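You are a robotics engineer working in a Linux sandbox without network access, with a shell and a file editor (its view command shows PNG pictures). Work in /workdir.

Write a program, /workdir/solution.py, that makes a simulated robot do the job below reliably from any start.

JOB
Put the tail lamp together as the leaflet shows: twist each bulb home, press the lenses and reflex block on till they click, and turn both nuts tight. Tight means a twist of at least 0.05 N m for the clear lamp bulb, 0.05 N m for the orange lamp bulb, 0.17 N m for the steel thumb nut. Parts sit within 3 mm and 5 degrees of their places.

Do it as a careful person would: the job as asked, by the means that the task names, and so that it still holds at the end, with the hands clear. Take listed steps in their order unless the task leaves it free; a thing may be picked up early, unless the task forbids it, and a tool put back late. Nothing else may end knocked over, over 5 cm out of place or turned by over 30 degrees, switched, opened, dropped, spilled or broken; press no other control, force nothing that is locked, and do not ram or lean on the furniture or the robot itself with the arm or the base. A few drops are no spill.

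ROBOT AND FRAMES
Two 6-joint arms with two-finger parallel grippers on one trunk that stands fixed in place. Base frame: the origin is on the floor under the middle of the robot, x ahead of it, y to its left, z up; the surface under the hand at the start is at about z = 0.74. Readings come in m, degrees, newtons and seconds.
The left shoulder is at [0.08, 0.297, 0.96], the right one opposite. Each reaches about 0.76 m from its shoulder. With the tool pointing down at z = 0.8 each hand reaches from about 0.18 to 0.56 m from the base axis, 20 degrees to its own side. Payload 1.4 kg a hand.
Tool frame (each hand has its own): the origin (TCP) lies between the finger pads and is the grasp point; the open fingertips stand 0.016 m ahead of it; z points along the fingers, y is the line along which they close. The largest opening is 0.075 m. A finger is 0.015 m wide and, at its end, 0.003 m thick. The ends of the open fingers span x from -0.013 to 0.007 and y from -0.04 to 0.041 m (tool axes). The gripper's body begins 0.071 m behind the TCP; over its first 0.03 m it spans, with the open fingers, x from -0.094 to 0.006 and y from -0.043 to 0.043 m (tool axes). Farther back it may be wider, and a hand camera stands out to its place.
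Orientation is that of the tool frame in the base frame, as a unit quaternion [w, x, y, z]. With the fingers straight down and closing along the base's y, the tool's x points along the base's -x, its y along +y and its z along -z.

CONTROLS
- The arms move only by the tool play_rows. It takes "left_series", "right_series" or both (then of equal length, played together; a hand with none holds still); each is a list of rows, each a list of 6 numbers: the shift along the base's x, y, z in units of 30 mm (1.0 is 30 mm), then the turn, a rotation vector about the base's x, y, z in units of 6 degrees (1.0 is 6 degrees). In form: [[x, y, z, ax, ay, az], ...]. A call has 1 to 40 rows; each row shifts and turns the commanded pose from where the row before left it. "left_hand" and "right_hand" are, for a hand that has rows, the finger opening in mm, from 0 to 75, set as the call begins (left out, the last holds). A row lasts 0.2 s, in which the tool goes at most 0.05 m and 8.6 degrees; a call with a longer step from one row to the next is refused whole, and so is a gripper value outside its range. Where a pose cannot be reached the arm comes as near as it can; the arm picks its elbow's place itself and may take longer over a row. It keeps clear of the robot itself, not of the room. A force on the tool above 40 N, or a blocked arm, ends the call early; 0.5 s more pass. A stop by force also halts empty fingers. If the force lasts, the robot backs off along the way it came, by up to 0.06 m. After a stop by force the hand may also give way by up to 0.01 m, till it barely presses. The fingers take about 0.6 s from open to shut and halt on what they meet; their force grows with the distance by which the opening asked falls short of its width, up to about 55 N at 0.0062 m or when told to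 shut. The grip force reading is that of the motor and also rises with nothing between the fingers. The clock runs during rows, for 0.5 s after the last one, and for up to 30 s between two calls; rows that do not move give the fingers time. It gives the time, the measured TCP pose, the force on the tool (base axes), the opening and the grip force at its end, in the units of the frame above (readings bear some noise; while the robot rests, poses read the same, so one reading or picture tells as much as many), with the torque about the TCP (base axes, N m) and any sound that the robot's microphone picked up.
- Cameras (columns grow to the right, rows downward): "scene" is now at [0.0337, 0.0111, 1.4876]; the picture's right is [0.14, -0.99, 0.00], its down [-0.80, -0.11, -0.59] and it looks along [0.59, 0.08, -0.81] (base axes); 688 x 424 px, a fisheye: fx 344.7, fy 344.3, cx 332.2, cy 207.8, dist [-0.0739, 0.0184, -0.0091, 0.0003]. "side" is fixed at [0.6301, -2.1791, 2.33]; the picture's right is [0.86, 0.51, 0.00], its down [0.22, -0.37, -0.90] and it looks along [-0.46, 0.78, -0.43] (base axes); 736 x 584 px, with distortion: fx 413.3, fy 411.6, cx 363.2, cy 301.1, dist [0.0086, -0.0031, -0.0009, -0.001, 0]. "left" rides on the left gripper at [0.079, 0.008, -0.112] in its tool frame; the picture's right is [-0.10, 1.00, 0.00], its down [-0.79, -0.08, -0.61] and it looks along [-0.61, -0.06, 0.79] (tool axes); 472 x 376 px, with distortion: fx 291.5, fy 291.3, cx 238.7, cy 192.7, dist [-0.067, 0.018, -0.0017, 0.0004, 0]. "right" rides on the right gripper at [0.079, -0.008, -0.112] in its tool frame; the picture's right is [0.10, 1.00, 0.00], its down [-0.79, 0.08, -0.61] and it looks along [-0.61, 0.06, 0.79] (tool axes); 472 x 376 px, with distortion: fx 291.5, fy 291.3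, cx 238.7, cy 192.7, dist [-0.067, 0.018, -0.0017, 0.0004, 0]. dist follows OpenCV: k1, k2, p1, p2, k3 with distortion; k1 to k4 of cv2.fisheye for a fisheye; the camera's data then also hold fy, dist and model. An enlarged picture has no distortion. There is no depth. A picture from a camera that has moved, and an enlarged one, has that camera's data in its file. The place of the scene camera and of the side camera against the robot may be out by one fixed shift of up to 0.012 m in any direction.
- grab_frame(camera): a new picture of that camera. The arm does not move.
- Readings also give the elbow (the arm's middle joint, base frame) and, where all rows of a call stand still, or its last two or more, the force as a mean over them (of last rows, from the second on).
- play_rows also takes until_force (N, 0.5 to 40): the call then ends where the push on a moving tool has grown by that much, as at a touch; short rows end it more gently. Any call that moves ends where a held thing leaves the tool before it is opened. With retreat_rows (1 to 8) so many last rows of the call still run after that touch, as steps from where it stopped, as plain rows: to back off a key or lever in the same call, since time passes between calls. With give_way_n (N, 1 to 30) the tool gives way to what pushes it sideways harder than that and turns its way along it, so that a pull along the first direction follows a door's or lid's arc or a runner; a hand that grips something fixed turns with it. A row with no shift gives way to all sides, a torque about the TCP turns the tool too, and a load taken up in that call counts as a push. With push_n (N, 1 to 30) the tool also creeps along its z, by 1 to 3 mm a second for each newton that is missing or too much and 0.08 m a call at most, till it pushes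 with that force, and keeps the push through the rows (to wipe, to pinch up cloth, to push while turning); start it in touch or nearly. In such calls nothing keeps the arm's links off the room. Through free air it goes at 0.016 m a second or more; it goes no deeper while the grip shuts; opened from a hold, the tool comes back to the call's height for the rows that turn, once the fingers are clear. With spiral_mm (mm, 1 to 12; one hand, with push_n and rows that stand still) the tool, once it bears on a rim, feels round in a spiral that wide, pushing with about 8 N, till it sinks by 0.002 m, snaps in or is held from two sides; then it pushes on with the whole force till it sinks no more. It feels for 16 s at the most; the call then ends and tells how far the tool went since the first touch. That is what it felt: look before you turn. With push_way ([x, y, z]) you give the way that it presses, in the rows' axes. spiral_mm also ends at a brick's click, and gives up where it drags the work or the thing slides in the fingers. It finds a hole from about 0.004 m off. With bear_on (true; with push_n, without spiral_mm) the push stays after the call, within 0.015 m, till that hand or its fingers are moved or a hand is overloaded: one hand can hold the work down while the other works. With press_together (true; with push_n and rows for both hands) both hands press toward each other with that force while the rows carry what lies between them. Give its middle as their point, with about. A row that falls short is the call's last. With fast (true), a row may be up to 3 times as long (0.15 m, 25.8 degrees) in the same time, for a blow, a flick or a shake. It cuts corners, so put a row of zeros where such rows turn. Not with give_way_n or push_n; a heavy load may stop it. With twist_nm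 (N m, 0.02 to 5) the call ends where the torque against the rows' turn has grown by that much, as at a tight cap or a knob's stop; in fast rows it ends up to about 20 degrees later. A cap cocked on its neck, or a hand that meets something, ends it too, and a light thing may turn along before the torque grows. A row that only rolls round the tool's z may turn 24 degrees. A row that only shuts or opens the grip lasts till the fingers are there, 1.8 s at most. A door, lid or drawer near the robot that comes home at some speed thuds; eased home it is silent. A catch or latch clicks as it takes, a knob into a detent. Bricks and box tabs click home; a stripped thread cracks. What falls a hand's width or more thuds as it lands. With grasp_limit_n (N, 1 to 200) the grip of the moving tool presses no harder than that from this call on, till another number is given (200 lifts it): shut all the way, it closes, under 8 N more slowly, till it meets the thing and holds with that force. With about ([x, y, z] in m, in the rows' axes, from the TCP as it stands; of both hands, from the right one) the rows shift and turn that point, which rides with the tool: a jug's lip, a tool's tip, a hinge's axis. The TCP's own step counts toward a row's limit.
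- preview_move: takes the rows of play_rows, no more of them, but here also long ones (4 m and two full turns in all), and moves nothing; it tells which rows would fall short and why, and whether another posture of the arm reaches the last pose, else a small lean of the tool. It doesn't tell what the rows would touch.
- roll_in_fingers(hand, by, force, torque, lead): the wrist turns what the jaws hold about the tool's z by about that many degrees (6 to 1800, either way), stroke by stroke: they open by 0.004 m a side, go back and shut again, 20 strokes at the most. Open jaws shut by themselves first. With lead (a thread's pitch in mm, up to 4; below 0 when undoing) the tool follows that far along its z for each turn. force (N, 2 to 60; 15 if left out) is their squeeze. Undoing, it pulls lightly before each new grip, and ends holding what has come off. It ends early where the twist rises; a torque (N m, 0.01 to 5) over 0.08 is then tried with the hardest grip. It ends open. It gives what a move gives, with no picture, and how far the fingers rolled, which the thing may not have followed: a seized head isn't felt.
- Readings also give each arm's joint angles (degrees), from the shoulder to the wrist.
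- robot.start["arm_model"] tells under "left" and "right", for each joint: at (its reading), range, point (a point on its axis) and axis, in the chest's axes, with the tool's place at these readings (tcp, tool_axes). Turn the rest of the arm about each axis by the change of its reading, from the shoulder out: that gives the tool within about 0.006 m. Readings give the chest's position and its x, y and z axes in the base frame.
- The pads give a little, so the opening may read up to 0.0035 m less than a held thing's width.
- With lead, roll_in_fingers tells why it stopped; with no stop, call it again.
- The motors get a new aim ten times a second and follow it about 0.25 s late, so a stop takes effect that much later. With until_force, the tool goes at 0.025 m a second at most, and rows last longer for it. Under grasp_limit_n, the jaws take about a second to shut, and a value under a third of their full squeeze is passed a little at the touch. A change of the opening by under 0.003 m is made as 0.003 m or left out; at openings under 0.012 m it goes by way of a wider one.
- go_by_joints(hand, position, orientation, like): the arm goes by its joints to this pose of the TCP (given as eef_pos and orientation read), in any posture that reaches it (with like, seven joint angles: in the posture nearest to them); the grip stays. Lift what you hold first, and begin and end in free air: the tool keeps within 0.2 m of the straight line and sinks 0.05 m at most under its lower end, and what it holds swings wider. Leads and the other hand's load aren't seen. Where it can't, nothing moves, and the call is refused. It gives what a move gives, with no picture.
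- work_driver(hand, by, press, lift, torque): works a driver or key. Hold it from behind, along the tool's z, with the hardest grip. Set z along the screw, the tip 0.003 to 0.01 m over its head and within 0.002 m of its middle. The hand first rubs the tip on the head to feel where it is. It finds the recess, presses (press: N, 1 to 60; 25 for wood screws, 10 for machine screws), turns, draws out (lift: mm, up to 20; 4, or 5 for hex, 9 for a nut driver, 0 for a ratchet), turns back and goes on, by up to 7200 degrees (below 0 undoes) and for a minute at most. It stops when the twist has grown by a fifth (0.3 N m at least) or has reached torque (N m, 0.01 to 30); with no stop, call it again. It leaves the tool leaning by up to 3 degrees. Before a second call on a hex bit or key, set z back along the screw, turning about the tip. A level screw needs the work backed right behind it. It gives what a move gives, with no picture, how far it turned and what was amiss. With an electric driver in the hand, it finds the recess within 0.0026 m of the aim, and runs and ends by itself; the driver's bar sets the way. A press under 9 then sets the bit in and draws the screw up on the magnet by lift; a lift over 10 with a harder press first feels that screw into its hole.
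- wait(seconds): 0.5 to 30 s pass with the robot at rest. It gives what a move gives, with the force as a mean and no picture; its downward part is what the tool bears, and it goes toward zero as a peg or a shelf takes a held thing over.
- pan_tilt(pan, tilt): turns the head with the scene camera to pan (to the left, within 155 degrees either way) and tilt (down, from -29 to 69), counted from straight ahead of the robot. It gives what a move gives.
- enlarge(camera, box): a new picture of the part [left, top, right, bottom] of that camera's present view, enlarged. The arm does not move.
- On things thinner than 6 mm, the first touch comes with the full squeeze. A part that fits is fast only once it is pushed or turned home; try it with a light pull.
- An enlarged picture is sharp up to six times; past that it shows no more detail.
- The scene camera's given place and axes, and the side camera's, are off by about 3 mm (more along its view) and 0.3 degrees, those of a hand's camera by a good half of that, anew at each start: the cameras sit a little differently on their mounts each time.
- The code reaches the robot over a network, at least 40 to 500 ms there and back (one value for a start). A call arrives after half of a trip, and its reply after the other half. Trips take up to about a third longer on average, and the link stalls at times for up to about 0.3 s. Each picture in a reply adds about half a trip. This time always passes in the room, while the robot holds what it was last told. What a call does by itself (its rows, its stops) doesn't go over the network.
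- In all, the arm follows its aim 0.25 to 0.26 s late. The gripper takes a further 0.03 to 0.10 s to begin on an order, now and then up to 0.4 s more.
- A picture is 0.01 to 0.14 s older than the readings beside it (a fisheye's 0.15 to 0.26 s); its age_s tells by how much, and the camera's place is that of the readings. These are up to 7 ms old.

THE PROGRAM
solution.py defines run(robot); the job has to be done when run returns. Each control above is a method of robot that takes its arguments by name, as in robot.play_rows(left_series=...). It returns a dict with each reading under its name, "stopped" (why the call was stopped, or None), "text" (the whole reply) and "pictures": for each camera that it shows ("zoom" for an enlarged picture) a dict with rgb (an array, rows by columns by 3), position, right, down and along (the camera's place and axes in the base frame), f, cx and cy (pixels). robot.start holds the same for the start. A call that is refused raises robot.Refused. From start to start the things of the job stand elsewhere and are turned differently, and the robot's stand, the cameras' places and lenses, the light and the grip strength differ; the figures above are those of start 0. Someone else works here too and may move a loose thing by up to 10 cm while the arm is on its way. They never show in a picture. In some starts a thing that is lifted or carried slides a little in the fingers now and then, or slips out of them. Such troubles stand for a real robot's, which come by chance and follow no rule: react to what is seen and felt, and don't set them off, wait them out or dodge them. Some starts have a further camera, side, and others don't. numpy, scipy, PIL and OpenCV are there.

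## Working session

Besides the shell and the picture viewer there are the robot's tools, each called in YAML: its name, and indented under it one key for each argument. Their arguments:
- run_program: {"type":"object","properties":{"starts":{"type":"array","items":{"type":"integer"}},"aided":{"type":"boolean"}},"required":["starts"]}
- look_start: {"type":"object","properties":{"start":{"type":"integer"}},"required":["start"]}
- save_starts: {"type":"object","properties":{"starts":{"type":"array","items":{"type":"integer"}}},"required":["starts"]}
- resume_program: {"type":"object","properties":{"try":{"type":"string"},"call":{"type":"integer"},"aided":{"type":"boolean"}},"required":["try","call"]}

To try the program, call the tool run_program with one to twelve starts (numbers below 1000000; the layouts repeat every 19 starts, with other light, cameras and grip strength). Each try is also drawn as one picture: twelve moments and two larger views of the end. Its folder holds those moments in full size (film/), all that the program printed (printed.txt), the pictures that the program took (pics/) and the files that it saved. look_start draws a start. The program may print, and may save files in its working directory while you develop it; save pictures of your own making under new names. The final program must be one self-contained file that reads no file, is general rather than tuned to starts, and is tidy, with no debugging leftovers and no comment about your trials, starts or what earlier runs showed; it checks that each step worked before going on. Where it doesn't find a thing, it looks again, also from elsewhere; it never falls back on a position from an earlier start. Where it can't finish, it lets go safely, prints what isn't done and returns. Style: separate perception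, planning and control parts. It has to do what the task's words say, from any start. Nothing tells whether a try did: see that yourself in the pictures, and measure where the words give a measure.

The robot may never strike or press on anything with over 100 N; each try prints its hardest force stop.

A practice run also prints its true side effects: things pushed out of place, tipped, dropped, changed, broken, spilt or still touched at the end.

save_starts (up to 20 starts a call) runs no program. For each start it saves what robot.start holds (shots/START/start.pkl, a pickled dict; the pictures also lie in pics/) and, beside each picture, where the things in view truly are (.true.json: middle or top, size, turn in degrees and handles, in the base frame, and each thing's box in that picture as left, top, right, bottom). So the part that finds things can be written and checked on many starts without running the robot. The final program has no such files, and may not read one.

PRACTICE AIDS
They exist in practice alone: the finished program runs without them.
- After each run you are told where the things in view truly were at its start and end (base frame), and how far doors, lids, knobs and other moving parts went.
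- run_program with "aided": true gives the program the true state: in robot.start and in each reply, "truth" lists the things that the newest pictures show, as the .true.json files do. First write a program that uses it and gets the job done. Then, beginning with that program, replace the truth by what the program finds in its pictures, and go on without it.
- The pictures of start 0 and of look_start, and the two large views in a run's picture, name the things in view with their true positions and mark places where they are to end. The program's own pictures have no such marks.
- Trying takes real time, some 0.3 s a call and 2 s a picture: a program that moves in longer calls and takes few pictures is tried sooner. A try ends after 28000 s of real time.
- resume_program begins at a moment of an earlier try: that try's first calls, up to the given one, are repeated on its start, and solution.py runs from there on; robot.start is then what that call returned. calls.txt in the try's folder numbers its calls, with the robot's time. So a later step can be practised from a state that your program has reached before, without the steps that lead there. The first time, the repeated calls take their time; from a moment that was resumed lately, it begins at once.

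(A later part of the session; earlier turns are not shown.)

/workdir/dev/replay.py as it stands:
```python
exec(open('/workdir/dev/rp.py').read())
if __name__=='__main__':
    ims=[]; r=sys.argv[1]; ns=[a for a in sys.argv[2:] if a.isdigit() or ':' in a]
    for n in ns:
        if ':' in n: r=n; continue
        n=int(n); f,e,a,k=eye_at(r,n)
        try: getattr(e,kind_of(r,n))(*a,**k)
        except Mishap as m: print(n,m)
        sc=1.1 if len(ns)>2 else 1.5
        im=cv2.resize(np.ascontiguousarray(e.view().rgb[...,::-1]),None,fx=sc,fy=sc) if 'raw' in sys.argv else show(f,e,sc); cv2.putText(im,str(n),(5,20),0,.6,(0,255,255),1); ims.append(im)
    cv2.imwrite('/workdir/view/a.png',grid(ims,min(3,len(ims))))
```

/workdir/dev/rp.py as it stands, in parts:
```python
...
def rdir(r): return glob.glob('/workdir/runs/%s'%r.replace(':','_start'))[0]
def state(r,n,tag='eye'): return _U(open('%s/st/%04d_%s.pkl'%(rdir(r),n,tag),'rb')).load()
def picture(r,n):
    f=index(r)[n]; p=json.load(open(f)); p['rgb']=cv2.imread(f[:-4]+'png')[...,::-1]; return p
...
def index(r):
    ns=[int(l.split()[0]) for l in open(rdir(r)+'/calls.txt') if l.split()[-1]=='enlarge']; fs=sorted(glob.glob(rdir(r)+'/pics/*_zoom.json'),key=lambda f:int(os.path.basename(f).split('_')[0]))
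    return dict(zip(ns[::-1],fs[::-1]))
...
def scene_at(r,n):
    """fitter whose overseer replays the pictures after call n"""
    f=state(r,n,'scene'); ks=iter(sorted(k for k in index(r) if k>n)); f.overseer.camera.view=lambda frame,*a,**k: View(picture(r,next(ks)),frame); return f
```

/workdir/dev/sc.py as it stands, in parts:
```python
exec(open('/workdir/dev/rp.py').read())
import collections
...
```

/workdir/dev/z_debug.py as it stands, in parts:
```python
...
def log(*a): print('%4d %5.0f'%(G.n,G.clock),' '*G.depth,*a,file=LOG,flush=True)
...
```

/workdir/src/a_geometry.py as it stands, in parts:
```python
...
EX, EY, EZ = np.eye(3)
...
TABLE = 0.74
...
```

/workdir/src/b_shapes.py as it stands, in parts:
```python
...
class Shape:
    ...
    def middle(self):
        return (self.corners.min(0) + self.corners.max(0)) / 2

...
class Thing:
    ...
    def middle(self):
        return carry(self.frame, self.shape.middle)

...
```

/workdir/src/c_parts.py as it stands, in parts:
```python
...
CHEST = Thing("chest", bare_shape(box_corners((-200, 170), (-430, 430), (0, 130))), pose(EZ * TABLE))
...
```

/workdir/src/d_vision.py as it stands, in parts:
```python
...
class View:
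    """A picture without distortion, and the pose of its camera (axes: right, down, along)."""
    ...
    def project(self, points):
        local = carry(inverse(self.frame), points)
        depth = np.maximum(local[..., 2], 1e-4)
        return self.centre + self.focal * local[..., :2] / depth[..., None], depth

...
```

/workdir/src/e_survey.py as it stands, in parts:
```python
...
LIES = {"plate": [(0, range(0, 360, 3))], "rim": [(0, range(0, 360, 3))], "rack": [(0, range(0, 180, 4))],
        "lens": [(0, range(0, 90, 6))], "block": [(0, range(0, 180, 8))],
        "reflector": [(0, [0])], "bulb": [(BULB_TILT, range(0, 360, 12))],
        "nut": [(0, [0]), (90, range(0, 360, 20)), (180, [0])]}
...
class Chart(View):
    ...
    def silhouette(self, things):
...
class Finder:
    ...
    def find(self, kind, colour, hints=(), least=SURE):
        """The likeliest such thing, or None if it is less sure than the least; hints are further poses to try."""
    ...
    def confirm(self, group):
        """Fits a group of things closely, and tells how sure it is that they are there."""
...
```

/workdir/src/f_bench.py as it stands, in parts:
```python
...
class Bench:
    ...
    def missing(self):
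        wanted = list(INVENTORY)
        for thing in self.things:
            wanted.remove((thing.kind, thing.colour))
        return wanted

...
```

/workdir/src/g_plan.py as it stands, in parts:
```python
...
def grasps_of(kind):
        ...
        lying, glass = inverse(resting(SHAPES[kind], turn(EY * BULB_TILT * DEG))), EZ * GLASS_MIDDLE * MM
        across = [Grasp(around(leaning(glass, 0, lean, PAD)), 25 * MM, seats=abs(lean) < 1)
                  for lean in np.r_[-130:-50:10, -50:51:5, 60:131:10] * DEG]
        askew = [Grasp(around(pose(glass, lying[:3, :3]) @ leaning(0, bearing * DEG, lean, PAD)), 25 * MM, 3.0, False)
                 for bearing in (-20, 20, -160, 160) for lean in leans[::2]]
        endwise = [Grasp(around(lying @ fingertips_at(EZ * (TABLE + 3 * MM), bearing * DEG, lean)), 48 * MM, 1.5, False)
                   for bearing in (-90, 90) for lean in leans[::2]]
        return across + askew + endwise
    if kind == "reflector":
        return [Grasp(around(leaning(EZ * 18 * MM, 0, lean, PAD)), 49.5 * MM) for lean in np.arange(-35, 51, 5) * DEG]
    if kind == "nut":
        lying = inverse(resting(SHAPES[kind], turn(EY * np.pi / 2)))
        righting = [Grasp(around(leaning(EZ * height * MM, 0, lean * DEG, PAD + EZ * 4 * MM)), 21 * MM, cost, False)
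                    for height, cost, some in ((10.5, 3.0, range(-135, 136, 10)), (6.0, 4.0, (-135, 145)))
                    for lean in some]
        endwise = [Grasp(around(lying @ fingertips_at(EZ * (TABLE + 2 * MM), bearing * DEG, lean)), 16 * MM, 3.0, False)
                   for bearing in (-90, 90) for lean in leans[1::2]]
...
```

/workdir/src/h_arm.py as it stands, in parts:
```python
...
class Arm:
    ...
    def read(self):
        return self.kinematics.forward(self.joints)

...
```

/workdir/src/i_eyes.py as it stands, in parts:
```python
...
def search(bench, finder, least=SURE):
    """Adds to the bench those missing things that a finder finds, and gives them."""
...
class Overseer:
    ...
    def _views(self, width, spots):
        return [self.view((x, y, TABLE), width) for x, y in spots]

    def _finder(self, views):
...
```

View /workdir/view/a.png

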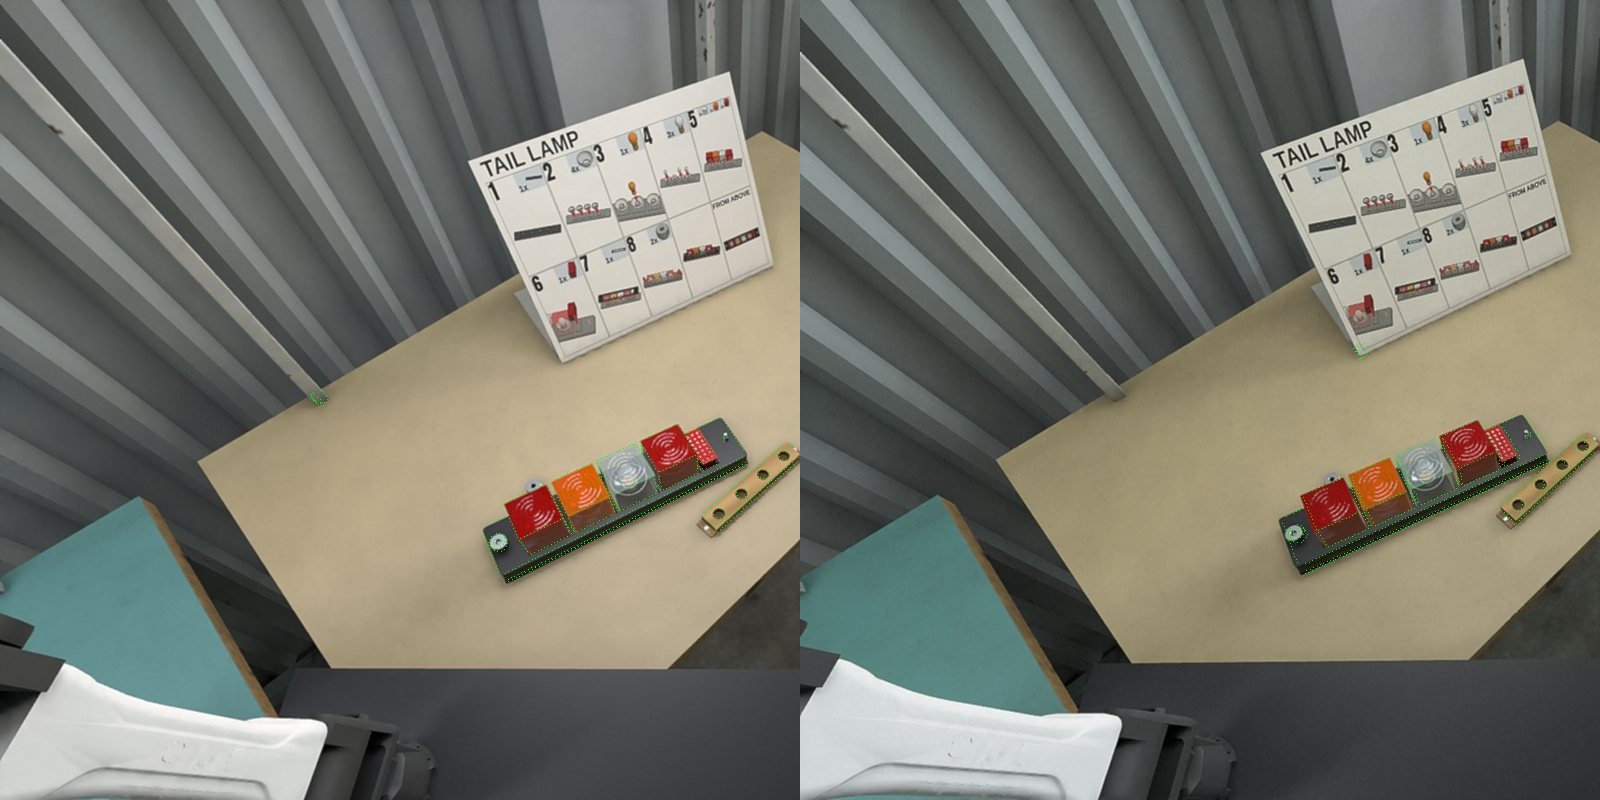

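```bash
cd /workdir && cat dev/survey_test.py; grep -h -E "PICK .* nut|FORGET .* nut" runs/0[3-6]*/log.txt | grep -E "750\.3" | wc -l; grep -E "FORGET" runs/0[4-6]*/log.txt | sed -E 's/runs\///; s/\/log.txt: */ /; s/_start/:/; s/ +/ /g' | grep -E "750\.3" | cut -c1-80
```

```text
exec(open('/workdir/dev/lib.py').read())
ims=[]
for s in [int(a) for a in sys.argv[1:]] or SETS:
    D=load(s); T=[r for r in D['R'] if r['tag']=='tile']; F=cam_frame(D['R'][0]['pic']); tr=pickle.load(open(f'data/t{s}.pkl','rb')); t0=time.time()
    c=Chart([View(r['pic'],F) for r in T],(.12,-.85),(1.0,.7)); table=c.table_outline(); leaf=c.leaflet_outline(table); f=Finder(c,table,leaf,[]); out=[]; E=[]
    for k,col in INVENTORY:
        bb=Bench(); bb.things=f.known; r=f.find(k,col,[bb.place_of(x) for x in bb.free_holes()] if k=='bulb' else [])
        if r[1]<.5: out.append('MISS-%s(%.2f)'%(k,r[1] if r else 0)); continue
        t,sc=r; f.known.append(t)
        cand=[x for x in tr if x['name'].endswith(k) and (k not in('lens','bulb') or x['name'].startswith(col))]
        e=min((t.middle[:2]-x['centre'][:2] for x in cand),key=np.linalg.norm) if cand else np.zeros(2)
        out.append('%s%d%s'%(k[:2],sc*100,'?' if np.linalg.norm(e)>.03 else ''))
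        if cand and np.linalg.norm(e)<.03: E.append(e)
    dt=time.time()-t0
    extra=[(k,f.find(k,col)) for k,col in sorted(set(INVENTORY)) if k not in('plate','rim','rack')]
    print(s,'%.1fs'%dt,*out,np.mean(E,0)*1e3,np.std(E,0)*1e3,'false',[(k,round(float(r[1]),2),(r[0].middle[:2]*1e3).round().tolist()) for k,r in extra if r and r[1]>.4])
    pickle.dump(dict(things=[(t.kind,t.colour,shifted(t.frame,np.r_[-np.mean(E,0),0])) for t in f.known],table=table-np.mean(E,0),leaflet=leaf-np.mean(E,0)),open(f'data/w{s%19}.pkl','wb'))
    im=overlay(c,f.known); cv2.polylines(im,[c.project(np.c_[o,np.full(len(o),.74)])[0].astype(np.int32) for o in (table,leaf)],True,(255,0,0),2); ims.append(im)
cv2.imwrite('view/a.png',ims[-1] if len(ims)<4 else grid([cv2.resize(i[:780],None,fx=.3,fy=.3,interpolation=cv2.INTER_AREA) for i in ims],4))
11
057:238 1366 2428 FORGET grey nut [670.4 262.2 750.3]
064:800138 1239 2115 FORGET grey nut [679.6 262. 750.3]
064:800176 1361 2382 FORGET grey nut [679.2 258.3 750.3]
064:800195 986 1564 FORGET grey nut [584.3 621.2 750.3]
064:800195 1290 2136 FORGET grey nut [584.3 620.9 750.3]
```

```bash
cd /workdir && W=130 dev/lg 064:800214 1100 1740 'stroke|TWIST|MISHAP|INSERT|nut x' | awk 'NR<=32 || NR%3==0' | head -50
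```

```text
1103 stroke (False, 80) lag -1.0 op 19.5 [0.0, -0.15, 0.1]
1113 stroke (False, 80) lag -0.7 op 20.1 [0.0, 0.11, 0.06]
1123 stroke (False, 80) lag -1.1 op 20.7 [0.03, -0.05, 0.01]
1133 stroke (False, 80) lag -0.9 op 20.7 [-0.03, 0.1, 0.02]
1143 stroke (False, 80) lag -0.9 op 19.5 [-0.05, 0.01, 0.0]
1153 stroke (False, 80) lag -1.2 op 19.5 [0.07, 0.02, 0.03]
1163 stroke (False, 80) lag -1.4 op 19.5 [-0.05, -0.08, 0.01]
1173 stroke (False, 80) lag -1.3 op 19.5 [-0.01, -0.4, 0.11]
1183 stroke (False, 80) lag -1.0 op 19.2 [-0.05, 0.1, 0.07]
1189 MISHAP something is in the left hand's way
1194 TWIST left left nut lean 40 -40..-92
1205 stroke (False, 52) lag 0.4 op 19.5 [-0.07, -0.08, -0.01]
1211 stroke (False, 52) lag 0.0 op 19.5 [-0.05, 0.06, -0.06]
1221 stroke (False, 52) lag -0.1 op 19.5 [-0.02, 0.01, 0.01]
1229 stroke (False, 52) lag -0.1 op 19.5 [-0.03, -0.21, 0.02]
1239 stroke (False, 52) lag 0.1 op 19.5 [-0.04, 0.02, 0.0]
1245 stroke (False, 52) lag 0.0 op 19.5 [-0.07, 0.11, -0.05]
1251 stroke (False, 52) lag 0.4 op 19.5 [-0.07, -0.01, 0.01]
1278 stroke (False, 52) lag 1.0 op 20.7 [-0.04, -0.11, 0.22]
1305 stroke (False, 52) lag 2.0 op 20.4 [-0.09, -0.06, 0.31]
1330 stroke (False, 52) lag 1.9 op 20.4 [-0.03, -0.11, 0.28]
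1353 stroke (False, 52) lag 2.1 op 20.1 [-0.03, -0.08, 0.35]
1375 stroke (False, 52) lag 1.7 op 19.8 [0.02, -0.1, 0.33]
1394 stroke (False, 52) lag 1.5 op 19.5 [0.01, -0.28, 0.33]
1420 stroke (False, 52) lag 1.7 op 19.5 [-0.02, -0.19, 0.3]
1437 stroke (False, 52) lag 0.9 op 19.5 [0.09, 0.03, 0.16]
1452 stroke (False, 52) lag 1.4 op 19.5 [-0.01, -0.1, 0.24]
1467 stroke (False, 52) lag 1.1 op 19.5 [-0.05, -0.14, 0.12]
1501 stroke (False, 52) lag 1.8 op 20.4 [0.03, 0.04, 0.34]
1525 stroke (False, 52) lag 1.9 op 20.4 [0.0, -0.07, 0.4]
1548 stroke (False, 52) lag 1.8 op 20.4 [0.0, -0.15, 0.4]
1571 stroke (False, 52) lag 2.3 op 20.1 [0.05, -0.06, 0.36]
1594 stroke (False, 52) lag 2.3 op 20.1 [-0.05, -0.03, 0.44]
1652 stroke (False, 52) lag 2.0 op 19.5 [-0.02, -0.21, 0.46]
1704 stroke (False, 52) lag 1.2 op 19.5 [-0.09, -0.39, 0.37]
```

```bash
cd /workdir && W=150 dev/lg 064:800214 1020 1103 'TWIST'; W=150 dev/lg 064:800214 1183 1205; W=150 dev/lg 064:800214 1560 1740 'stroke|locate|CHECK' | tail -22; python dev/replay.py 064:800214 1186 1188 1254 1308 1597 1734 raw 2>&1 | tail -3
```

```text
1183 stroke (False, 80) lag -1.0 op 19.2 [-0.05, 0.1, 0.07]
1186 locate l plate x1 sup 0.79/0.78 n448 [1.9 -1.3 2.4] [0.4 0.2 -0.2] slide [-1. 0.1 0. 0.4] 
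1188 locate l plate x1 sup 0.79/0.80 n467 [0.2 0.7 0.3] [0.1 -0. 0.1] slide [-0.3 0. 0. -0.1] 
1189 close_in -> [8.9 2.7 -1.7] [0.6 1.4 0.8]
1189 MISHAP something is in the left hand's way
1194 take_stock calls 2 missing [] head [36.5 0.6 1475.] real 2201 cpu 247
1194 TWIST left left nut lean 40 -40..-92
1196 locate l plate x1 sup 0.83/0.80 n318 [-1.9 -0.3 -0.9] [-0.2 -0. 0.] slide [0.8 -0. 0. -0.3] 
1198 locate l plate x1 sup 0.79/0.75 n299 [-0.4 -0.4 -0.4] [0. -0. 0.1] slide [-0.3 -0. 0. -0.1] 
1200 locate l plate x1 sup 0.80/0.78 n282 [-0.4 -0.3 -0.4] [-0. -0.2 0.] slide [-0.2 0.2 0. 0.1] 
1200 close_in -> [-0.7 -0.7 18.3] [-0.2 0. 0.1]
1202 locate l plate x1 sup 0.80/0.79 n229 [-0.4 -0.6 0.2] [0. -0. -0.] slide [0.1 0.3 0. 0.1] 
1202 close_in -> [-0. -0.7 0.9] [-0.2 -0. -0.]
1205 stroke (False, 52) lag 0.4 op 19.5 [-0.07, -0.08, -0.01]
1597 locate l plate x1 sup 0.88/0.91 n228 [-0.2 -1.3 0.1] [0. 0. -0.1] slide [-0.1 0.1 0. 0.1] 
1599 locate l plate x1 sup 0.88/0.94 n208 [-0.7 -0.9 0.1] [-0.1 0. -0.1] slide [0.1 0. 0. 0.1] 
1601 locate l plate x1 sup 0.88/0.93 n225 [-0.1 -0.2 -0.2] [-0.1 0. 0.] slide [0. -0.1 0. -0.] 
1615 stroke (False, 52) lag 2.2 op 19.8 [0.02, 0.02, 0.46]
1618 locate l plate x1 sup 0.89/0.95 n218 [0.3 0.7 0.1] [-0. -0. 0.2] slide [0.1 0.2 0. -0.3] 
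1620 locate l plate x1 sup 0.90/0.95 n215 [0.1 -0.1 0.2] [0.1 0. 0.] slide [0. 0.1 0. -0.] 
1634 stroke (False, 52) lag 1.9 op 19.5 [0.04, -0.11, 0.49]
1637 locate l plate x1 sup 0.90/0.94 n224 [-0.1 -0.9 -0.1] [-0.1 0. -0.1] slide [-0.1 0.1 0. 0.1] 
1639 locate l plate x1 sup 0.85/0.90 n218 [0.4 0.2 0.] [0. -0.1 0.] slide [0. -0.1 0. -0.] 
1652 stroke (False, 52) lag 2.0 op 19.5 [-0.02, -0.21, 0.46]
1655 locate l plate x1 sup 0.89/0.94 n217 [0.2 0.1 -0.1] [0.1 0. 0.1] slide [-0. 0.1 0. -0.1] 
1668 stroke (False, 52) lag 2.0 op 19.5 [0.04, -0.19, 0.45]
1671 locate l plate x1 sup 0.87/0.93 n219 [-0.1 -0.3 -0.] [-0. 0. -0.1] slide [-0.1 0. 0. 0.1] 
1673 locate l plate x1 sup 0.88/0.90 n200 [-0.1 -0.1 0.1] [0. 0. 0.] slide [-0. 0. 0. -0.] 
1675 locate l plate x1 sup 0.85/0.89 n258 [-0.5 -0.6 -0.1] [0. 0. -0.1] slide [0.1 -0. 0. 0.] 
1688 stroke (False, 52) lag 1.3 op 19.5 [-0.01, -0.1, 0.39]
1691 locate l plate x1 sup 0.90/0.95 n217 [0.4 0.5 -0.] [0. -0. 0.1] slide [0. 0. 0. -0.] 
1704 stroke (False, 52) lag 1.2 op 19.5 [-0.09, -0.39, 0.37]
1707 locate l plate x1 sup 0.90/0.96 n218 [-0. 0.1 -0.] [0. 0. -0.] slide [-0.1 0.1 0. -0.] 
1730 stroke (False, 52) lag 1.8 op 19.5 [0.04, -0.09, 0.32]
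1733 locate l plate x1 sup 0.89/0.93 n223 [0.3 -0.3 -0.] [-0. -0. 0.] slide [-0.1 -0. 0. -0.] 
1735 locate l plate x1 sup 0.88/0.93 n212 [-0.5 -0.9 0.4] [-0.1 -0. -0.1] slide [0. 0.1 0. 0.1] 
  File "<string>", line 17, in eye_at
  File "<string>", line 8, in state
FileNotFoundError: [Errno 2] No such file or directory: '/workdir/runs/064_start800214/st/1733_eye.pkl'
```

```bash
cd /workdir && W=150 dev/lg 064:800214 900 1103 'TWIST'; W=150 dev/lg 064:800214 1735 1765 'stroke|CHECK|nut'; python dev/replay.py 064:800214 1186 1188 1254 1308 1597 1733 raw 2>&1 | tail -3; for s in 800100 800138 800157 800176 800195; do W=120 dev/lg 064:$s 0 3000 'TWIST.*nut'; W=120 dev/lg 064:$s 900 3000 'stroke' | awk '{printf "%s%s/%s ", ($3=="(True,"?"T":""), $6, $NF}' | sed 's/\]//g'; echo; done
```

```text
972 TWIST left left nut lean 40 -12..-92
1746 stroke (False, 52) lag 2.1 op 19.5 [-0.01, -0.1, 0.35]
1760 stroke (False, 52) lag 1.8 op 19.5 [-0.06, -0.24, 0.38]
907 TWIST left left nut lean 35 -20..-100
1183 TWIST right right nut lean 30 100..-32
1205 TWIST right right nut lean 30 100..-32
0.6/0.03 -0.2/0.03 0.4/0.01 0.2/0.09 0.1/0.03 0.2/0.02 0.5/0.0 -0.1/0.03 0.4/0.05 -0.0/0.01 0.1/-0.04 0.3/0.02 0.1/0.01 0.3/0.01 0.4/-0.02 0.3/0.05 0.2/0.02 0.2/0.04 -0.1/0.0 0.5/0.09 0.2/0.1 0.5/0.06 0.5/0.0 0.8/0.0 0.1/0.05 0.5/0.01 0.5/0.01 T2.8/0.42 1.4/0.1 0.2/0.06 0.2/0.02 0.8/0.06 -0.1/0.07 0.6/0.05 0.3/0.04 0.2/0.06 0.1/0.06 0.1/0.01 0.5/0.1 0.2/0.06 -0.0/0.05 0.5/0.03 0.2/0.06 0.1/0.06 T2.8/0.34 
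924 TWIST left left nut lean 35 -16..-92
1293 TWIST right right nut lean 30 108..-36
-0.8/0.0 -0.7/0.02 -0.5/0.06 -0.6/0.06 -0.8/-0.05 -0.7/0.08 -0.6/0.0 -0.5/0.01 -1.0/0.04 -0.2/0.05 -0.9/0.0 -0.7/0.04 -0.7/0.01 -0.9/0.0 -0.4/0.06 -0.8/0.03 -0.8/0.0 -0.3/0.01 -0.3/-0.01 -0.9/0.02 -0.1/0.04 -0.2/0.0 -0.8/-0.01 -0.3/0.03 -0.2/0.03 -0.2/-0.04 -0.3/0.05 -0.4/0.08 1.0/0.17 0.4/0.16 T3.6/0.46 1.1/0.07 0.7/0.03 1.1/-0.04 0.7/-0.01 0.6/0.04 1.1/0.04 0.7/0.02 0.8/0.02 0.9/0.07 0.8/0.03 1.2/0.02 0.9/-0.02 1.2/-0.04 0.6/0.05 0.9/0.0 2.0/0.26 T2.9/0.44 
1208 TWIST left left nut lean 35 -20..-96
1513 TWIST right right nut lean 25 104..-36
0.8/0.08 0.4/0.03 0.4/0.02 -0.1/0.02 -0.0/0.03 -0.0/0.02 0.2/0.05 0.4/0.0 -0.0/0.02 -0.0/0.03 0.4/0.0 0.2/0.01 0.1/0.02 0.1/0.03 0.1/0.02 0.4/0.03 0.0/0.02 -0.3/0.03 0.4/0.03 0.5/-0.04 -0.0/-0.05 0.1/0.0 -0.1/0.02 0.1/-0.04 0.1/0.04 0.5/-0.03 -0.1/0.05 0.3/0.02 0.3/-0.02 T3.0/0.28 0.0/0.05 0.3/0.03 0.3/0.07 0.1/0.01 0.1/0.01 0.7/0.07 -0.1/0.02 -0.1/0.01 0.2/0.07 0.1/-0.02 0.1/0.09 -0.0/0.05 0.2/0.03 0.6/0.07 0.7/0.05 T3.0/0.31 
1025 TWIST left left nut lean 35 -16..-92
1425 TWIST right right nut lean 35 100..-32
-0.7/0.03 -0.8/0.07 -0.6/-0.02 -0.7/0.02 -0.8/0.08 -0.7/-0.01 -0.9/0.02 -1.0/0.01 -0.6/0.04 -1.0/0.02 -0.6/0.06 -0.9/0.03 -0.8/0.04 -0.5/-0.01 -1.1/0.07 -1.0/0.0 -1.0/0.05 -1.1/0.07 -1.2/0.01 -0.8/0.03 -1.0/0.07 -1.2/0.02 -0.6/0.07 -0.6/0.03 -0.7/0.02 -1.0/0.04 -0.8/-0.06 -1.0/0.04 1.8/0.2 T3.0/0.39 0.7/0.03 0.7/0.01 0.6/0.07 0.6/0.01 0.7/-0.02 0.4/0.01 1.1/0.02 0.1/0.02 0.4/0.04 0.6/0.05 0.6/0.04 0.7/0.05 0.7/0.01 0.7/0.05 0.6/0.05 0.6/0.08 T2.8/0.36 
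1018 TWIST left left nut lean 35 -16..-96
1373 TWIST right right nut lean 35 100..-32
0.0/0.06 -0.7/0.06 -0.3/-0.02 -0.3/0.07 -0.2/0.04 -0.2/0.05 -0.3/0.02 -0.0/0.05 0.0/0.0 -0.1/0.01 -0.3/-0.01 -0.2/0.02 -0.3/0.0 0.1/0.03 -0.1/0.04 -0.1/-0.01 -0.2/0.02 -0.0/0.03 0.1/-0.03 0.2/0.0 -0.0/-0.02 0.1/0.01 -0.2/-0.01 0.1/0.02 0.3/0.0 0.0/0.0 1.6/0.17 T2.9/0.43 0.1/0.04 0.2/0.02 0.4/-0.01 -0.0/0.01 0.4/0.01 0.2/0.02 -0.4/0.01 -0.0/0.01 0.0/0.05 0.5/-0.02 -0.0/0.02 0.1/-0.02 0.1/0.03 -0.1/0.02 -0.2/0.01 0.7/0.11 T3.0/0.39 
```

View /workdir/view/a.png

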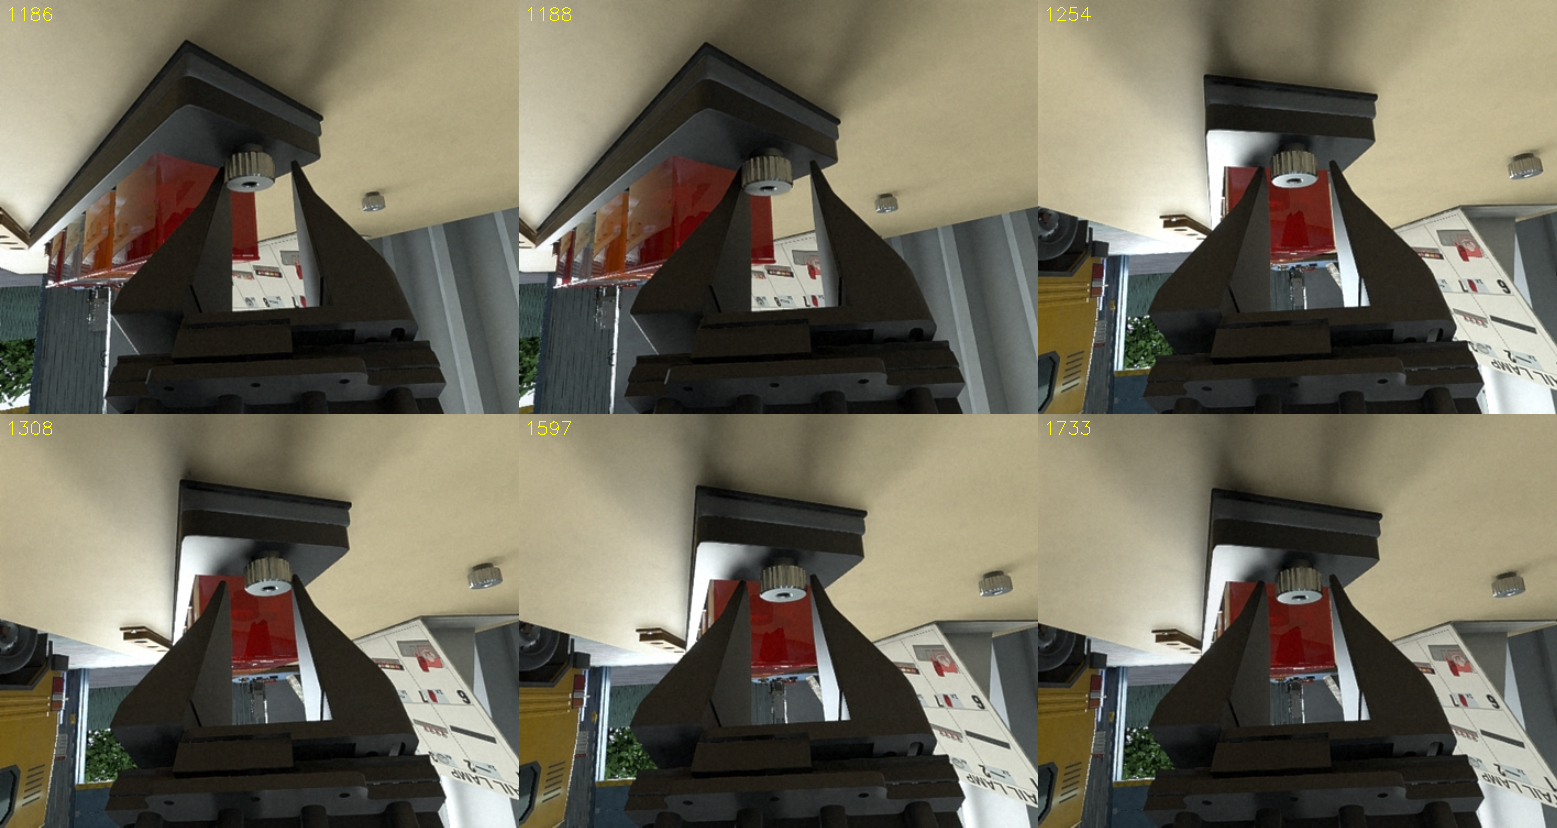

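```bash
cd /workdir && cat > dev/t.py <<'EOF'
import glob,re,numpy as np
free=[]
for d in sorted(glob.glob('/workdir/runs/0[4-6]*/log.txt')):
    seqs={}
    for l in open(d):
        if 'TWIST' in l: key=' '.join(l.split()[4:6]); 
        m=re.search(r'stroke \((\w+)[^,]*, (-?\d+)\) lag (\S+) op \S+ \[.*, (\S+)\]',l.replace('np.True_','True').replace('np.False_','False'))
        if m: seqs.setdefault(key,[]).append((m[1]=='True',float(m[3]),float(m[4])))
    for k,s in seqs.items():
        free+=[t for _,_,t in s[:-4]]
        hi=[i for i,(T,l,t) in enumerate(s) if not T and t>0.17]
        if hi and (len(hi)>1 or hi[0]<len(s)-2): print(d.split('/')[-2],k,len(s),[(i,s[i][1],s[i][2]) for i in hi][:6])
print(len(free),np.percentile(free,[50,90,99,99.8]))
EOF
python dev/t.py
cat > dev/t2.py <<'EOF'
exec(open('/workdir/dev/rp.py').read())
# best false finds, when everything real is known
runs=sys.argv[1:]
for r in runs:
    ks=sorted(index(r)); n=ks[0]-1
    try: f=scene_at(r,n)
    except Exception as x:
        ns=sorted(int(os.path.basename(p)[:4]) for p in glob.glob(rdir(r)+'/st/*_scene.pkl')); print(r,n,ns[:3],x); continue
    o=f.overseer; b=f.bench
    fi=o._finder(o._views(*o.FINE)); search(b,fi); out=[]
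    depth=cv2.distanceTransform((fi.area|(fi.chart.silhouette([CHEST])>0)).astype(np.uint8),cv2.DIST_L2,3)
    def dep(t): u,v=fi.chart.project(t.middle*[1,1,0]+EZ*TABLE)[0].round().astype(int); return int(depth[v,u])
    for kind,col in (('nut','grey'),('reflector','grey'),('bulb','clear'),('bulb','orange'),('lens','clear'),('block','red')):
        for lie in LIES[kind]:
            keep=LIES[kind]; LIES[kind]=[lie]; t=fi.find(kind,col,least=0.35); LIES[kind]=keep
            if t: out.append('%s%d %.2f d%d %s'%(kind,lie[0],fi.confirm([t]),dep(t),(t.middle[:2]*100).round()))
    print(r,int(r.split(':')[1])%19,'miss',b.missing(),'nuts',[(round(fi.confirm([t]),2),dep(t)) for t in b.parts if t.kind=='nut'],'mind',min((dep(t),t.kind) for t in b.parts),out,flush=True)
EOF
ls runs/064_start800195/st | head -3; head -14 runs/064_start800195/calls.txt | tr '\n' ';'; grep -n "scene" dev/z_debug.py
```

```text
047_start173 left nut 28 [(24, 1.0, 0.23)]
049_start235 left nut 32 [(27, 1.7, 0.26), (28, 1.6, 0.26), (29, 2.2, 0.39), (30, 2.0, 0.36)]
049_start238 left nut 40 [(36, 1.6, 0.21), (37, 1.9, 0.22), (38, 1.6, 0.3)]
049_start248 left nut 28 [(25, 2.2, 0.2)]
049_start257 left nut 37 [(34, 1.3, 0.19), (35, 2.4, 0.26)]
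050_start240 left nut 30 [(24, 1.0, 0.44)]
050_start251 left nut 29 [(26, 1.2, 0.18), (27, 1.8, 0.19)]
050_start276 left nut 41 [(37, 1.7, 0.22), (38, 1.6, 0.26), (39, 1.9, 0.27)]
056_start600008 left nut 31 [(26, 1.6, 0.37)]
057_start171 left nut 30 [(26, 1.6, 0.31)]
057_start238 left nut 30 [(27, 0.8, 0.2), (28, 1.3, 0.21)]
063_start799998 left nut 39 [(36, 1.0, 0.18), (37, 1.2, 0.19)]
063_start800119 left nut 38 [(31, 2.1, 0.38)]
064_start800214 left nut 56 [(29, 1.0, 0.22), (30, 2.0, 0.31), (31, 1.9, 0.28), (32, 2.1, 0.35), (33, 1.7, 0.33), (34, 1.5, 0.33)]
3972 [0.03    0.07    0.12    0.39058]
0000_state.pkl
0002_scene.pkl
0013_state.pkl
1 6.9 s play_rows;2 11.4 s play_rows;3 12.7 s pan_tilt;4 13.9 s wait;5 14.1 s grab_frame;6 14.3 s enlarge;7 14.6 s enlarge;8 14.9 s enlarge;9 15.2 s enlarge;10 15.5 s enlarge;11 15.8 s enlarge;12 16.1 s enlarge;13 16.4 s enlarge;14 29.8 s play_rows;79:for _n in('take_stock','look_anew'): wrapm(Overseer,_n,lambda s:(setattr(G,'n0',G.n),_dump('scene',_slim())),lambda s,r,_n=_n:log(_n,'calls',G.n-G.n0,'missing',s.bench.missing(),'head',s.camera.frame[:3,3]*1e3,'real %.0f cpu %.0f'%(time.time()-G.t0,time.process_time())))
```

```bash
cd /workdir && python - <<'EOF'
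s=open('dev/t2.py').read()
i=s.index("    ks=sorted"); j=s.index("    o=f.overseer")
s=s[:i]+"""    try: f=state(r,13,'state')
    except Exception as x: print(r,'none'); continue
    ks=iter(range(6,14)); f.overseer.camera.view=lambda frame,*a,**k: View(picture(r,next(ks)),frame)
    if 6 not in index(r): print(r,'nopics'); continue
"""+s[j:]
open('dev/t2.py','w').write(s)
EOF
R=$(for d in runs/05[5679]_* runs/06[034]_*; do [ -f $d/st/0013_state.pkl ] && [ -d $d/pics ] && echo $d; done | sed 's/runs\///; s/_start/:/'); echo $R | wc -w
A=$(echo $R | tr ' ' '\n' | awk 'NR%2'); B=$(echo $R | tr ' ' '\n' | awk 'NR%2==0')
(python dev/t2.py $A > /tmp/a.txt 2>&1 &  python dev/t2.py $B > /tmp/b.txt 2>&1; wait); cat /tmp/a.txt /tmp/b.txt | sed -E "s/np.float(64|32)//g; s/miss \[\] //; s/'//g; s/ +/ /g; s/\. / /g; s/\.\]/]/g" | sort -k2,2n | cut -c1-230
```

```text
53
056:600001 0 nuts [((0.84), 177), ((0.81), 82)] mind (17, reflector) [nut90 0.49 d6 [ 87 -54]]
057:171 0 nuts [((0.72), 174), ((0.85), 81)] mind (15, reflector) [nut0 0.49 d168 [ 99 -36], nut90 0.36 d169 [ 99 -36]]
056:600002 1 nuts [((0.0), 132), ((0.88), 132)] mind (42, bulb) [nut0 0.80 d202 [54 23], nut90 0.67 d204 [54 23], nut180 0.54 d206 [54 23], reflector0 0.36 d209 [55 23]]
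059:700018 1 nuts [((0.84), 131), ((0.67), 202)] mind (42, bulb) [nut0 0.35 d4 [ 89 -61], nut90 0.46 d11 [ 76 -60]]
060:700018 1 nuts [((0.9), 131), ((0.64), 202)] mind (43, bulb) [nut90 0.62 d5 [ 77 -61]]
060:700037 1 nuts [((0.85), 130), ((0.77), 200)] mind (42, bulb) []
056:600003 2 nuts [((0.8), 43), ((0.71), 170)] mind (24, bulb) [nut0 0.46 d173 [ 99 -52], nut90 0.56 d173 [ 99 -52]]
056:600004 3 nuts [((0.81), 194), ((0.78), 176)] mind (18, bulb) []
059:307 3 nuts [((0.7), 185), ((0.62), 198)] mind (20, bulb) [nut90 0.61 d7 [ 95 -65]]
060:700020 3 nuts [((0.81), 193), ((0.78), 177)] mind (17, bulb) []
063:799998 3 nuts [((0.81), 181), ((0.81), 198)] mind (19, bulb) [nut90 0.66 d6 [ 95 -66]]
063:800017 3 nuts [((0.68), 195), ((0.69), 180)] mind (19, bulb) [nut90 0.43 d7 [ 81 -64]]
063:800036 3 nuts [((0.77), 182), ((0.73), 196)] mind (19, bulb) [nut90 0.71 d11 [ 97 -65]]
056:600005 4 nuts [((0.87), 137), ((0.88), 119)] mind (30, bulb) []
057:600005 4 nuts [((0.91), 119), ((0.89), 138)] mind (30, bulb) []
063:800208 4 nuts [((0.89), 120), ((0.86), 138)] mind (30, bulb) [nut90 0.49 d6 [ 75 -55]]
056:600006 5 nuts [((0.85), 164), ((0.76), 225)] mind (40, bulb) [nut0 0.43 d9 [ 62 -55], nut90 0.45 d6 [ 77 -56]]
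059:700003 5 nuts [((0.86), 164), ((0.75), 227)] mind (40, bulb) [nut90 0.53 d8 [ 75 -55]]
055:291 6 nuts [((0.87), 57), ((0.72), 116)] mind (7, reflector) [nut90 0.61 d7 [ 90 -65]]
056:600007 6 nuts [((0.88), 56), ((0.76), 116)] mind (6, reflector) [nut90 0.38 d10 [ 90 -65]]
056:600008 7 nuts [((0.75), 182), ((0.8), 117)] mind (28, reflector) []
059:700005 7 nuts [((0.72), 115), ((0.72), 179)] mind (28, reflector) [nut0 0.55 d173 [ 99 -42], nut90 0.67 d174 [ 99 -42], nut180 0.00 d171 [100 -42]]
059:700024 7 nuts [((0.85), 182), ((0.84), 118)] mind (30, reflector) [nut90 0.38 d9 [ 88 -59]]
056:600009 8 nuts [((0.9), 53), ((0.68), 106)] mind (28, reflector) []
059:700006 8 nuts [((0.89), 56), ((0.75), 107)] mind (30, reflector) []
063:800136 8 nuts [((0.9), 54), ((0.71), 105)] mind (28, reflector) [nut0 0.35 d24 [ 40 -20], nut90 0.43 d25 [ 40 -21], reflector0 0.39 d26 [ 40 -21]]
056:600010 9 nuts [((0.87), 134), ((0.86), 109)] mind (47, bulb) []
059:700007 9 nuts [((0.88), 135), ((0.9), 110)] mind (48, bulb) [nut90 0.35 d6 [ 79 -60]]
063:800061 9 nuts [((0.89), 135), ((0.82), 110)] mind (48, bulb) []
063:800080 9 nuts [((0.88), 111), ((0.88), 136)] mind (49, bulb) [nut0 0.36 d8 [ 90 -59], nut90 0.52 d5 [ 96 -60]]
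055:300020 10 nuts [((0.8), 240), ((0.78), 201)] mind (16, bulb) [nut0 0.48 d9 [67 25], nut90 0.64 d7 [67 25], nut180 0.40 d11 [67 25]]
056:300020 10 nuts [((0.78), 240), ((0.74), 200)] mind (16, bulb) [nut0 0.45 d10 [67 25], nut90 0.67 d26 [59 61], nut180 0.38 d10 [67 25]]
057:200 10 nuts [((0.79), 240), ((0.77), 200)] mind (15, bulb) [nut90 0.67 d7 [67 25], nut180 0.37 d11 [67 26]]
057:238 10 nuts [((0.81), 241), ((0.89), 201)] mind (16, bulb) [nut90 0.65 d8 [67 26]]
059:700008 10 nuts [((0.81), 245), ((0.73), 205)] mind (18, bulb) [nut0 0.35 d10 [69 25], nut90 0.76 d11 [69 25], nut180 0.37 d14 [69 25], reflector0 0.36 d21 [ 88 -54]]
060:700027 10 nuts [((0.81), 242), ((0.85), 204)] mind (17, bulb) [nut90 0.79 d9 [68 26], nut180 0.39 d13 [68 26], reflector0 0.37 d5 [69 26]]
063:800100 10 nuts [((0.86), 241), ((0.69), 201)] mind (16, bulb) [nut0 0.42 d10 [68 25], nut90 0.72 d27 [60 61], nut180 0.40 d12 [68 25]]
063:800119 10 nuts [((0.83), 242), ((0.72), 202)] mind (19, bulb) [nut0 0.37 d10 [67 25], nut90 0.72 d31 [59 61], nut180 0.36 d12 [67 25]]
064:800100 10 nuts [((0.87), 242), ((0.77), 202)] mind (16, bulb) [nut0 0.43 d10 [68 25], nut90 0.32 d9 [68 24], nut180 0.37 d12 [68 25]]
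064:800138 10 nuts [((0.81), 239), ((0.76), 202)] mind (17, bulb) [nut0 0.41 d10 [68 26], nut90 0.77 d8 [68 26], nut180 0.39 d12 [68 26]]
064:800157 10 nuts [((0.8), 244), ((0.75), 205)] mind (19, bulb) [nut0 0.36 d2 [98 -8], nut90 0.81 d11 [68 25]]
064:800176 10 nuts [((0.75), 203), ((0.89), 243)] mind (16, bulb) [nut0 0.50 d10 [68 26], nut90 0.65 d30 [60 62], nut180 0.38 d13 [68 26]]
064:800195 10 nuts [((0.82), 239), ((0.77), 199)] mind (13, bulb) [nut90 0.57 d6 [67 25], nut180 0.35 d9 [66 26]]
064:800214 10 nuts [((0.87), 244), ((0.75), 204)] mind (17, bulb) [nut90 0.76 d10 [68 26], nut180 0.40 d14 [68 26]]
055:277 11 nuts [((0.83), 135), ((0.83), 119)] mind (36, lens) [nut90 0.63 d24 [ 91 -67]]
056:600012 11 nuts [((0.87), 118), ((0.87), 133)] mind (35, lens) [nut90 0.70 d24 [ 90 -68], reflector0 0.35 d18 [90 16]]
059:700009 11 nuts [((0.87), 138), ((0.87), 121)] mind (39, lens) [nut90 0.62 d21 [ 92 -66], reflector0 0.38 d26 [91 17]]
059:700010 12 nuts [((0.93), 126), ((0.8), 181)] mind (33, bulb) [nut0 0.38 d7 [ 67 -59], nut90 0.37 d9 [ 76 -59]]
059:700011 13 nuts [((0.88), 97), ((0.73), 167)] mind (47, bulb) [nut0 0.50 d28 [96 23], nut90 0.52 d21 [ 96 -62], nut180 0.41 d26 [96 23], reflector0 0.39 d25 [ 96 -61]]
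063:800198 13 nuts [((0.89), 95), ((0.72), 164)] mind (45, bulb) [nut90 0.52 d26 [ 95 -63], reflector0 0.36 d20 [96 21]]
059:700012 14 nuts [((0.86), 81), ((0.82), 239)] mind (60, lens) [nut0 0.47 d43 [100 -52], nut90 0.26 d4 [93 50]]
063:800163 16 nuts [((0.77), 195), ((0.76), 240)] mind (22, bulb) [nut90 0.42 d9 [ 81 -64]]
063:800182 16 nuts [((0.72), 240), ((0.76), 196)] mind (22, bulb) []
```

```bash
cd /workdir && grep -n "class Thing" -A50 src/b_shapes.py; grep -n "def hides" -B1 -A14 src/b_shapes.py | head -20; grep -n scouted src/*.py
```

```text
178:class Thing:
179-    """A shape at a place."""
180-    kind: str
181-    shape: Shape
182-    frame: np.ndarray
183-    swell: float = 1 * MM       # how much wider it may be than drawn, for what it hides
184-    colour: str = "grey"
185-    doubt: float = 1 * MM       # how far it may be from this place
186-    questioned: bool = False    # whether it has been looked for again because it showed badly
187-    scouted: bool = False       # whether a hand's camera found it here, so that the scene camera need not show it
188-
189-    @property
190-    def position(self):
191-        return self.frame[:3, 3]
192-
193-    @property
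194-    def middle(self):
195-        return carry(self.frame, self.shape.middle)
196-
197-    @property
198-    def corners(self):
199-        return carry(self.frame, self.shape.corners)
200-
201-    def at(self, frame):
202-        return replace(self, frame=frame)
203-
204-    def hides(self, eye, points, swell, among=True):
205-        hidden = among & passes_ball(eye, points, self.middle, self.shape.radius + 2 * abs(swell))
206-        if hidden.any():
207-            back = inverse(self.frame)
208-            eye, points = carry(back, eye), carry(back, points[hidden])
209-            hidden[hidden] = np.any([solid.hides(eye, points, swell) for solid in self.shape.solids], axis=0)
210-        return hidden
27-
28:    def hides(self, eye, points, swell):
29-        """Whether the body, swollen by so much, lies between the eye and each point."""
30-        hidden = np.zeros(len(points), bool)
31-        near = passes_ball(eye, points, self.middle, self.radius + 2 * abs(swell))
32-        if not near.any() or (self.glass and swell < 0):
33-            return hidden
34-        start = points[near] @ self.normals.T + self.offsets - swell
35-        slope = eye @ self.normals.T + self.offsets - swell - start
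36-        cross = -start / np.where(slope == 0, 1e-12, slope)
37-        leaving = np.where(slope >= 0, cross, 1.0)
38-        entry = np.where(slope < 0, cross, 0.0).max(1).clip(0)
39-        blocked = entry < leaving.min(1)
40-        if self.open_top:
41-            blocked &= ~((entry == 0) & (self.normals[leaving.argmin(1), 2] > 0.99))
42-        hidden[near] = blocked
--
203-
204:    def hides(self, eye, points, swell, among=True):
205-        hidden = among & passes_ball(eye, points, self.middle, self.shape.radius + 2 * abs(swell))
src/b_shapes.py:187:    scouted: bool = False       # whether a hand's camera found it here, so that the scene camera need not show it
src/i_eyes.py:125:            elif thing in self.bench.parts and not thing.scouted:
src/i_eyes.py:164:            thing.doubt, thing.scouted = 6 * MM, True
src/j_skills.py:100:        thing.scouted = False
```

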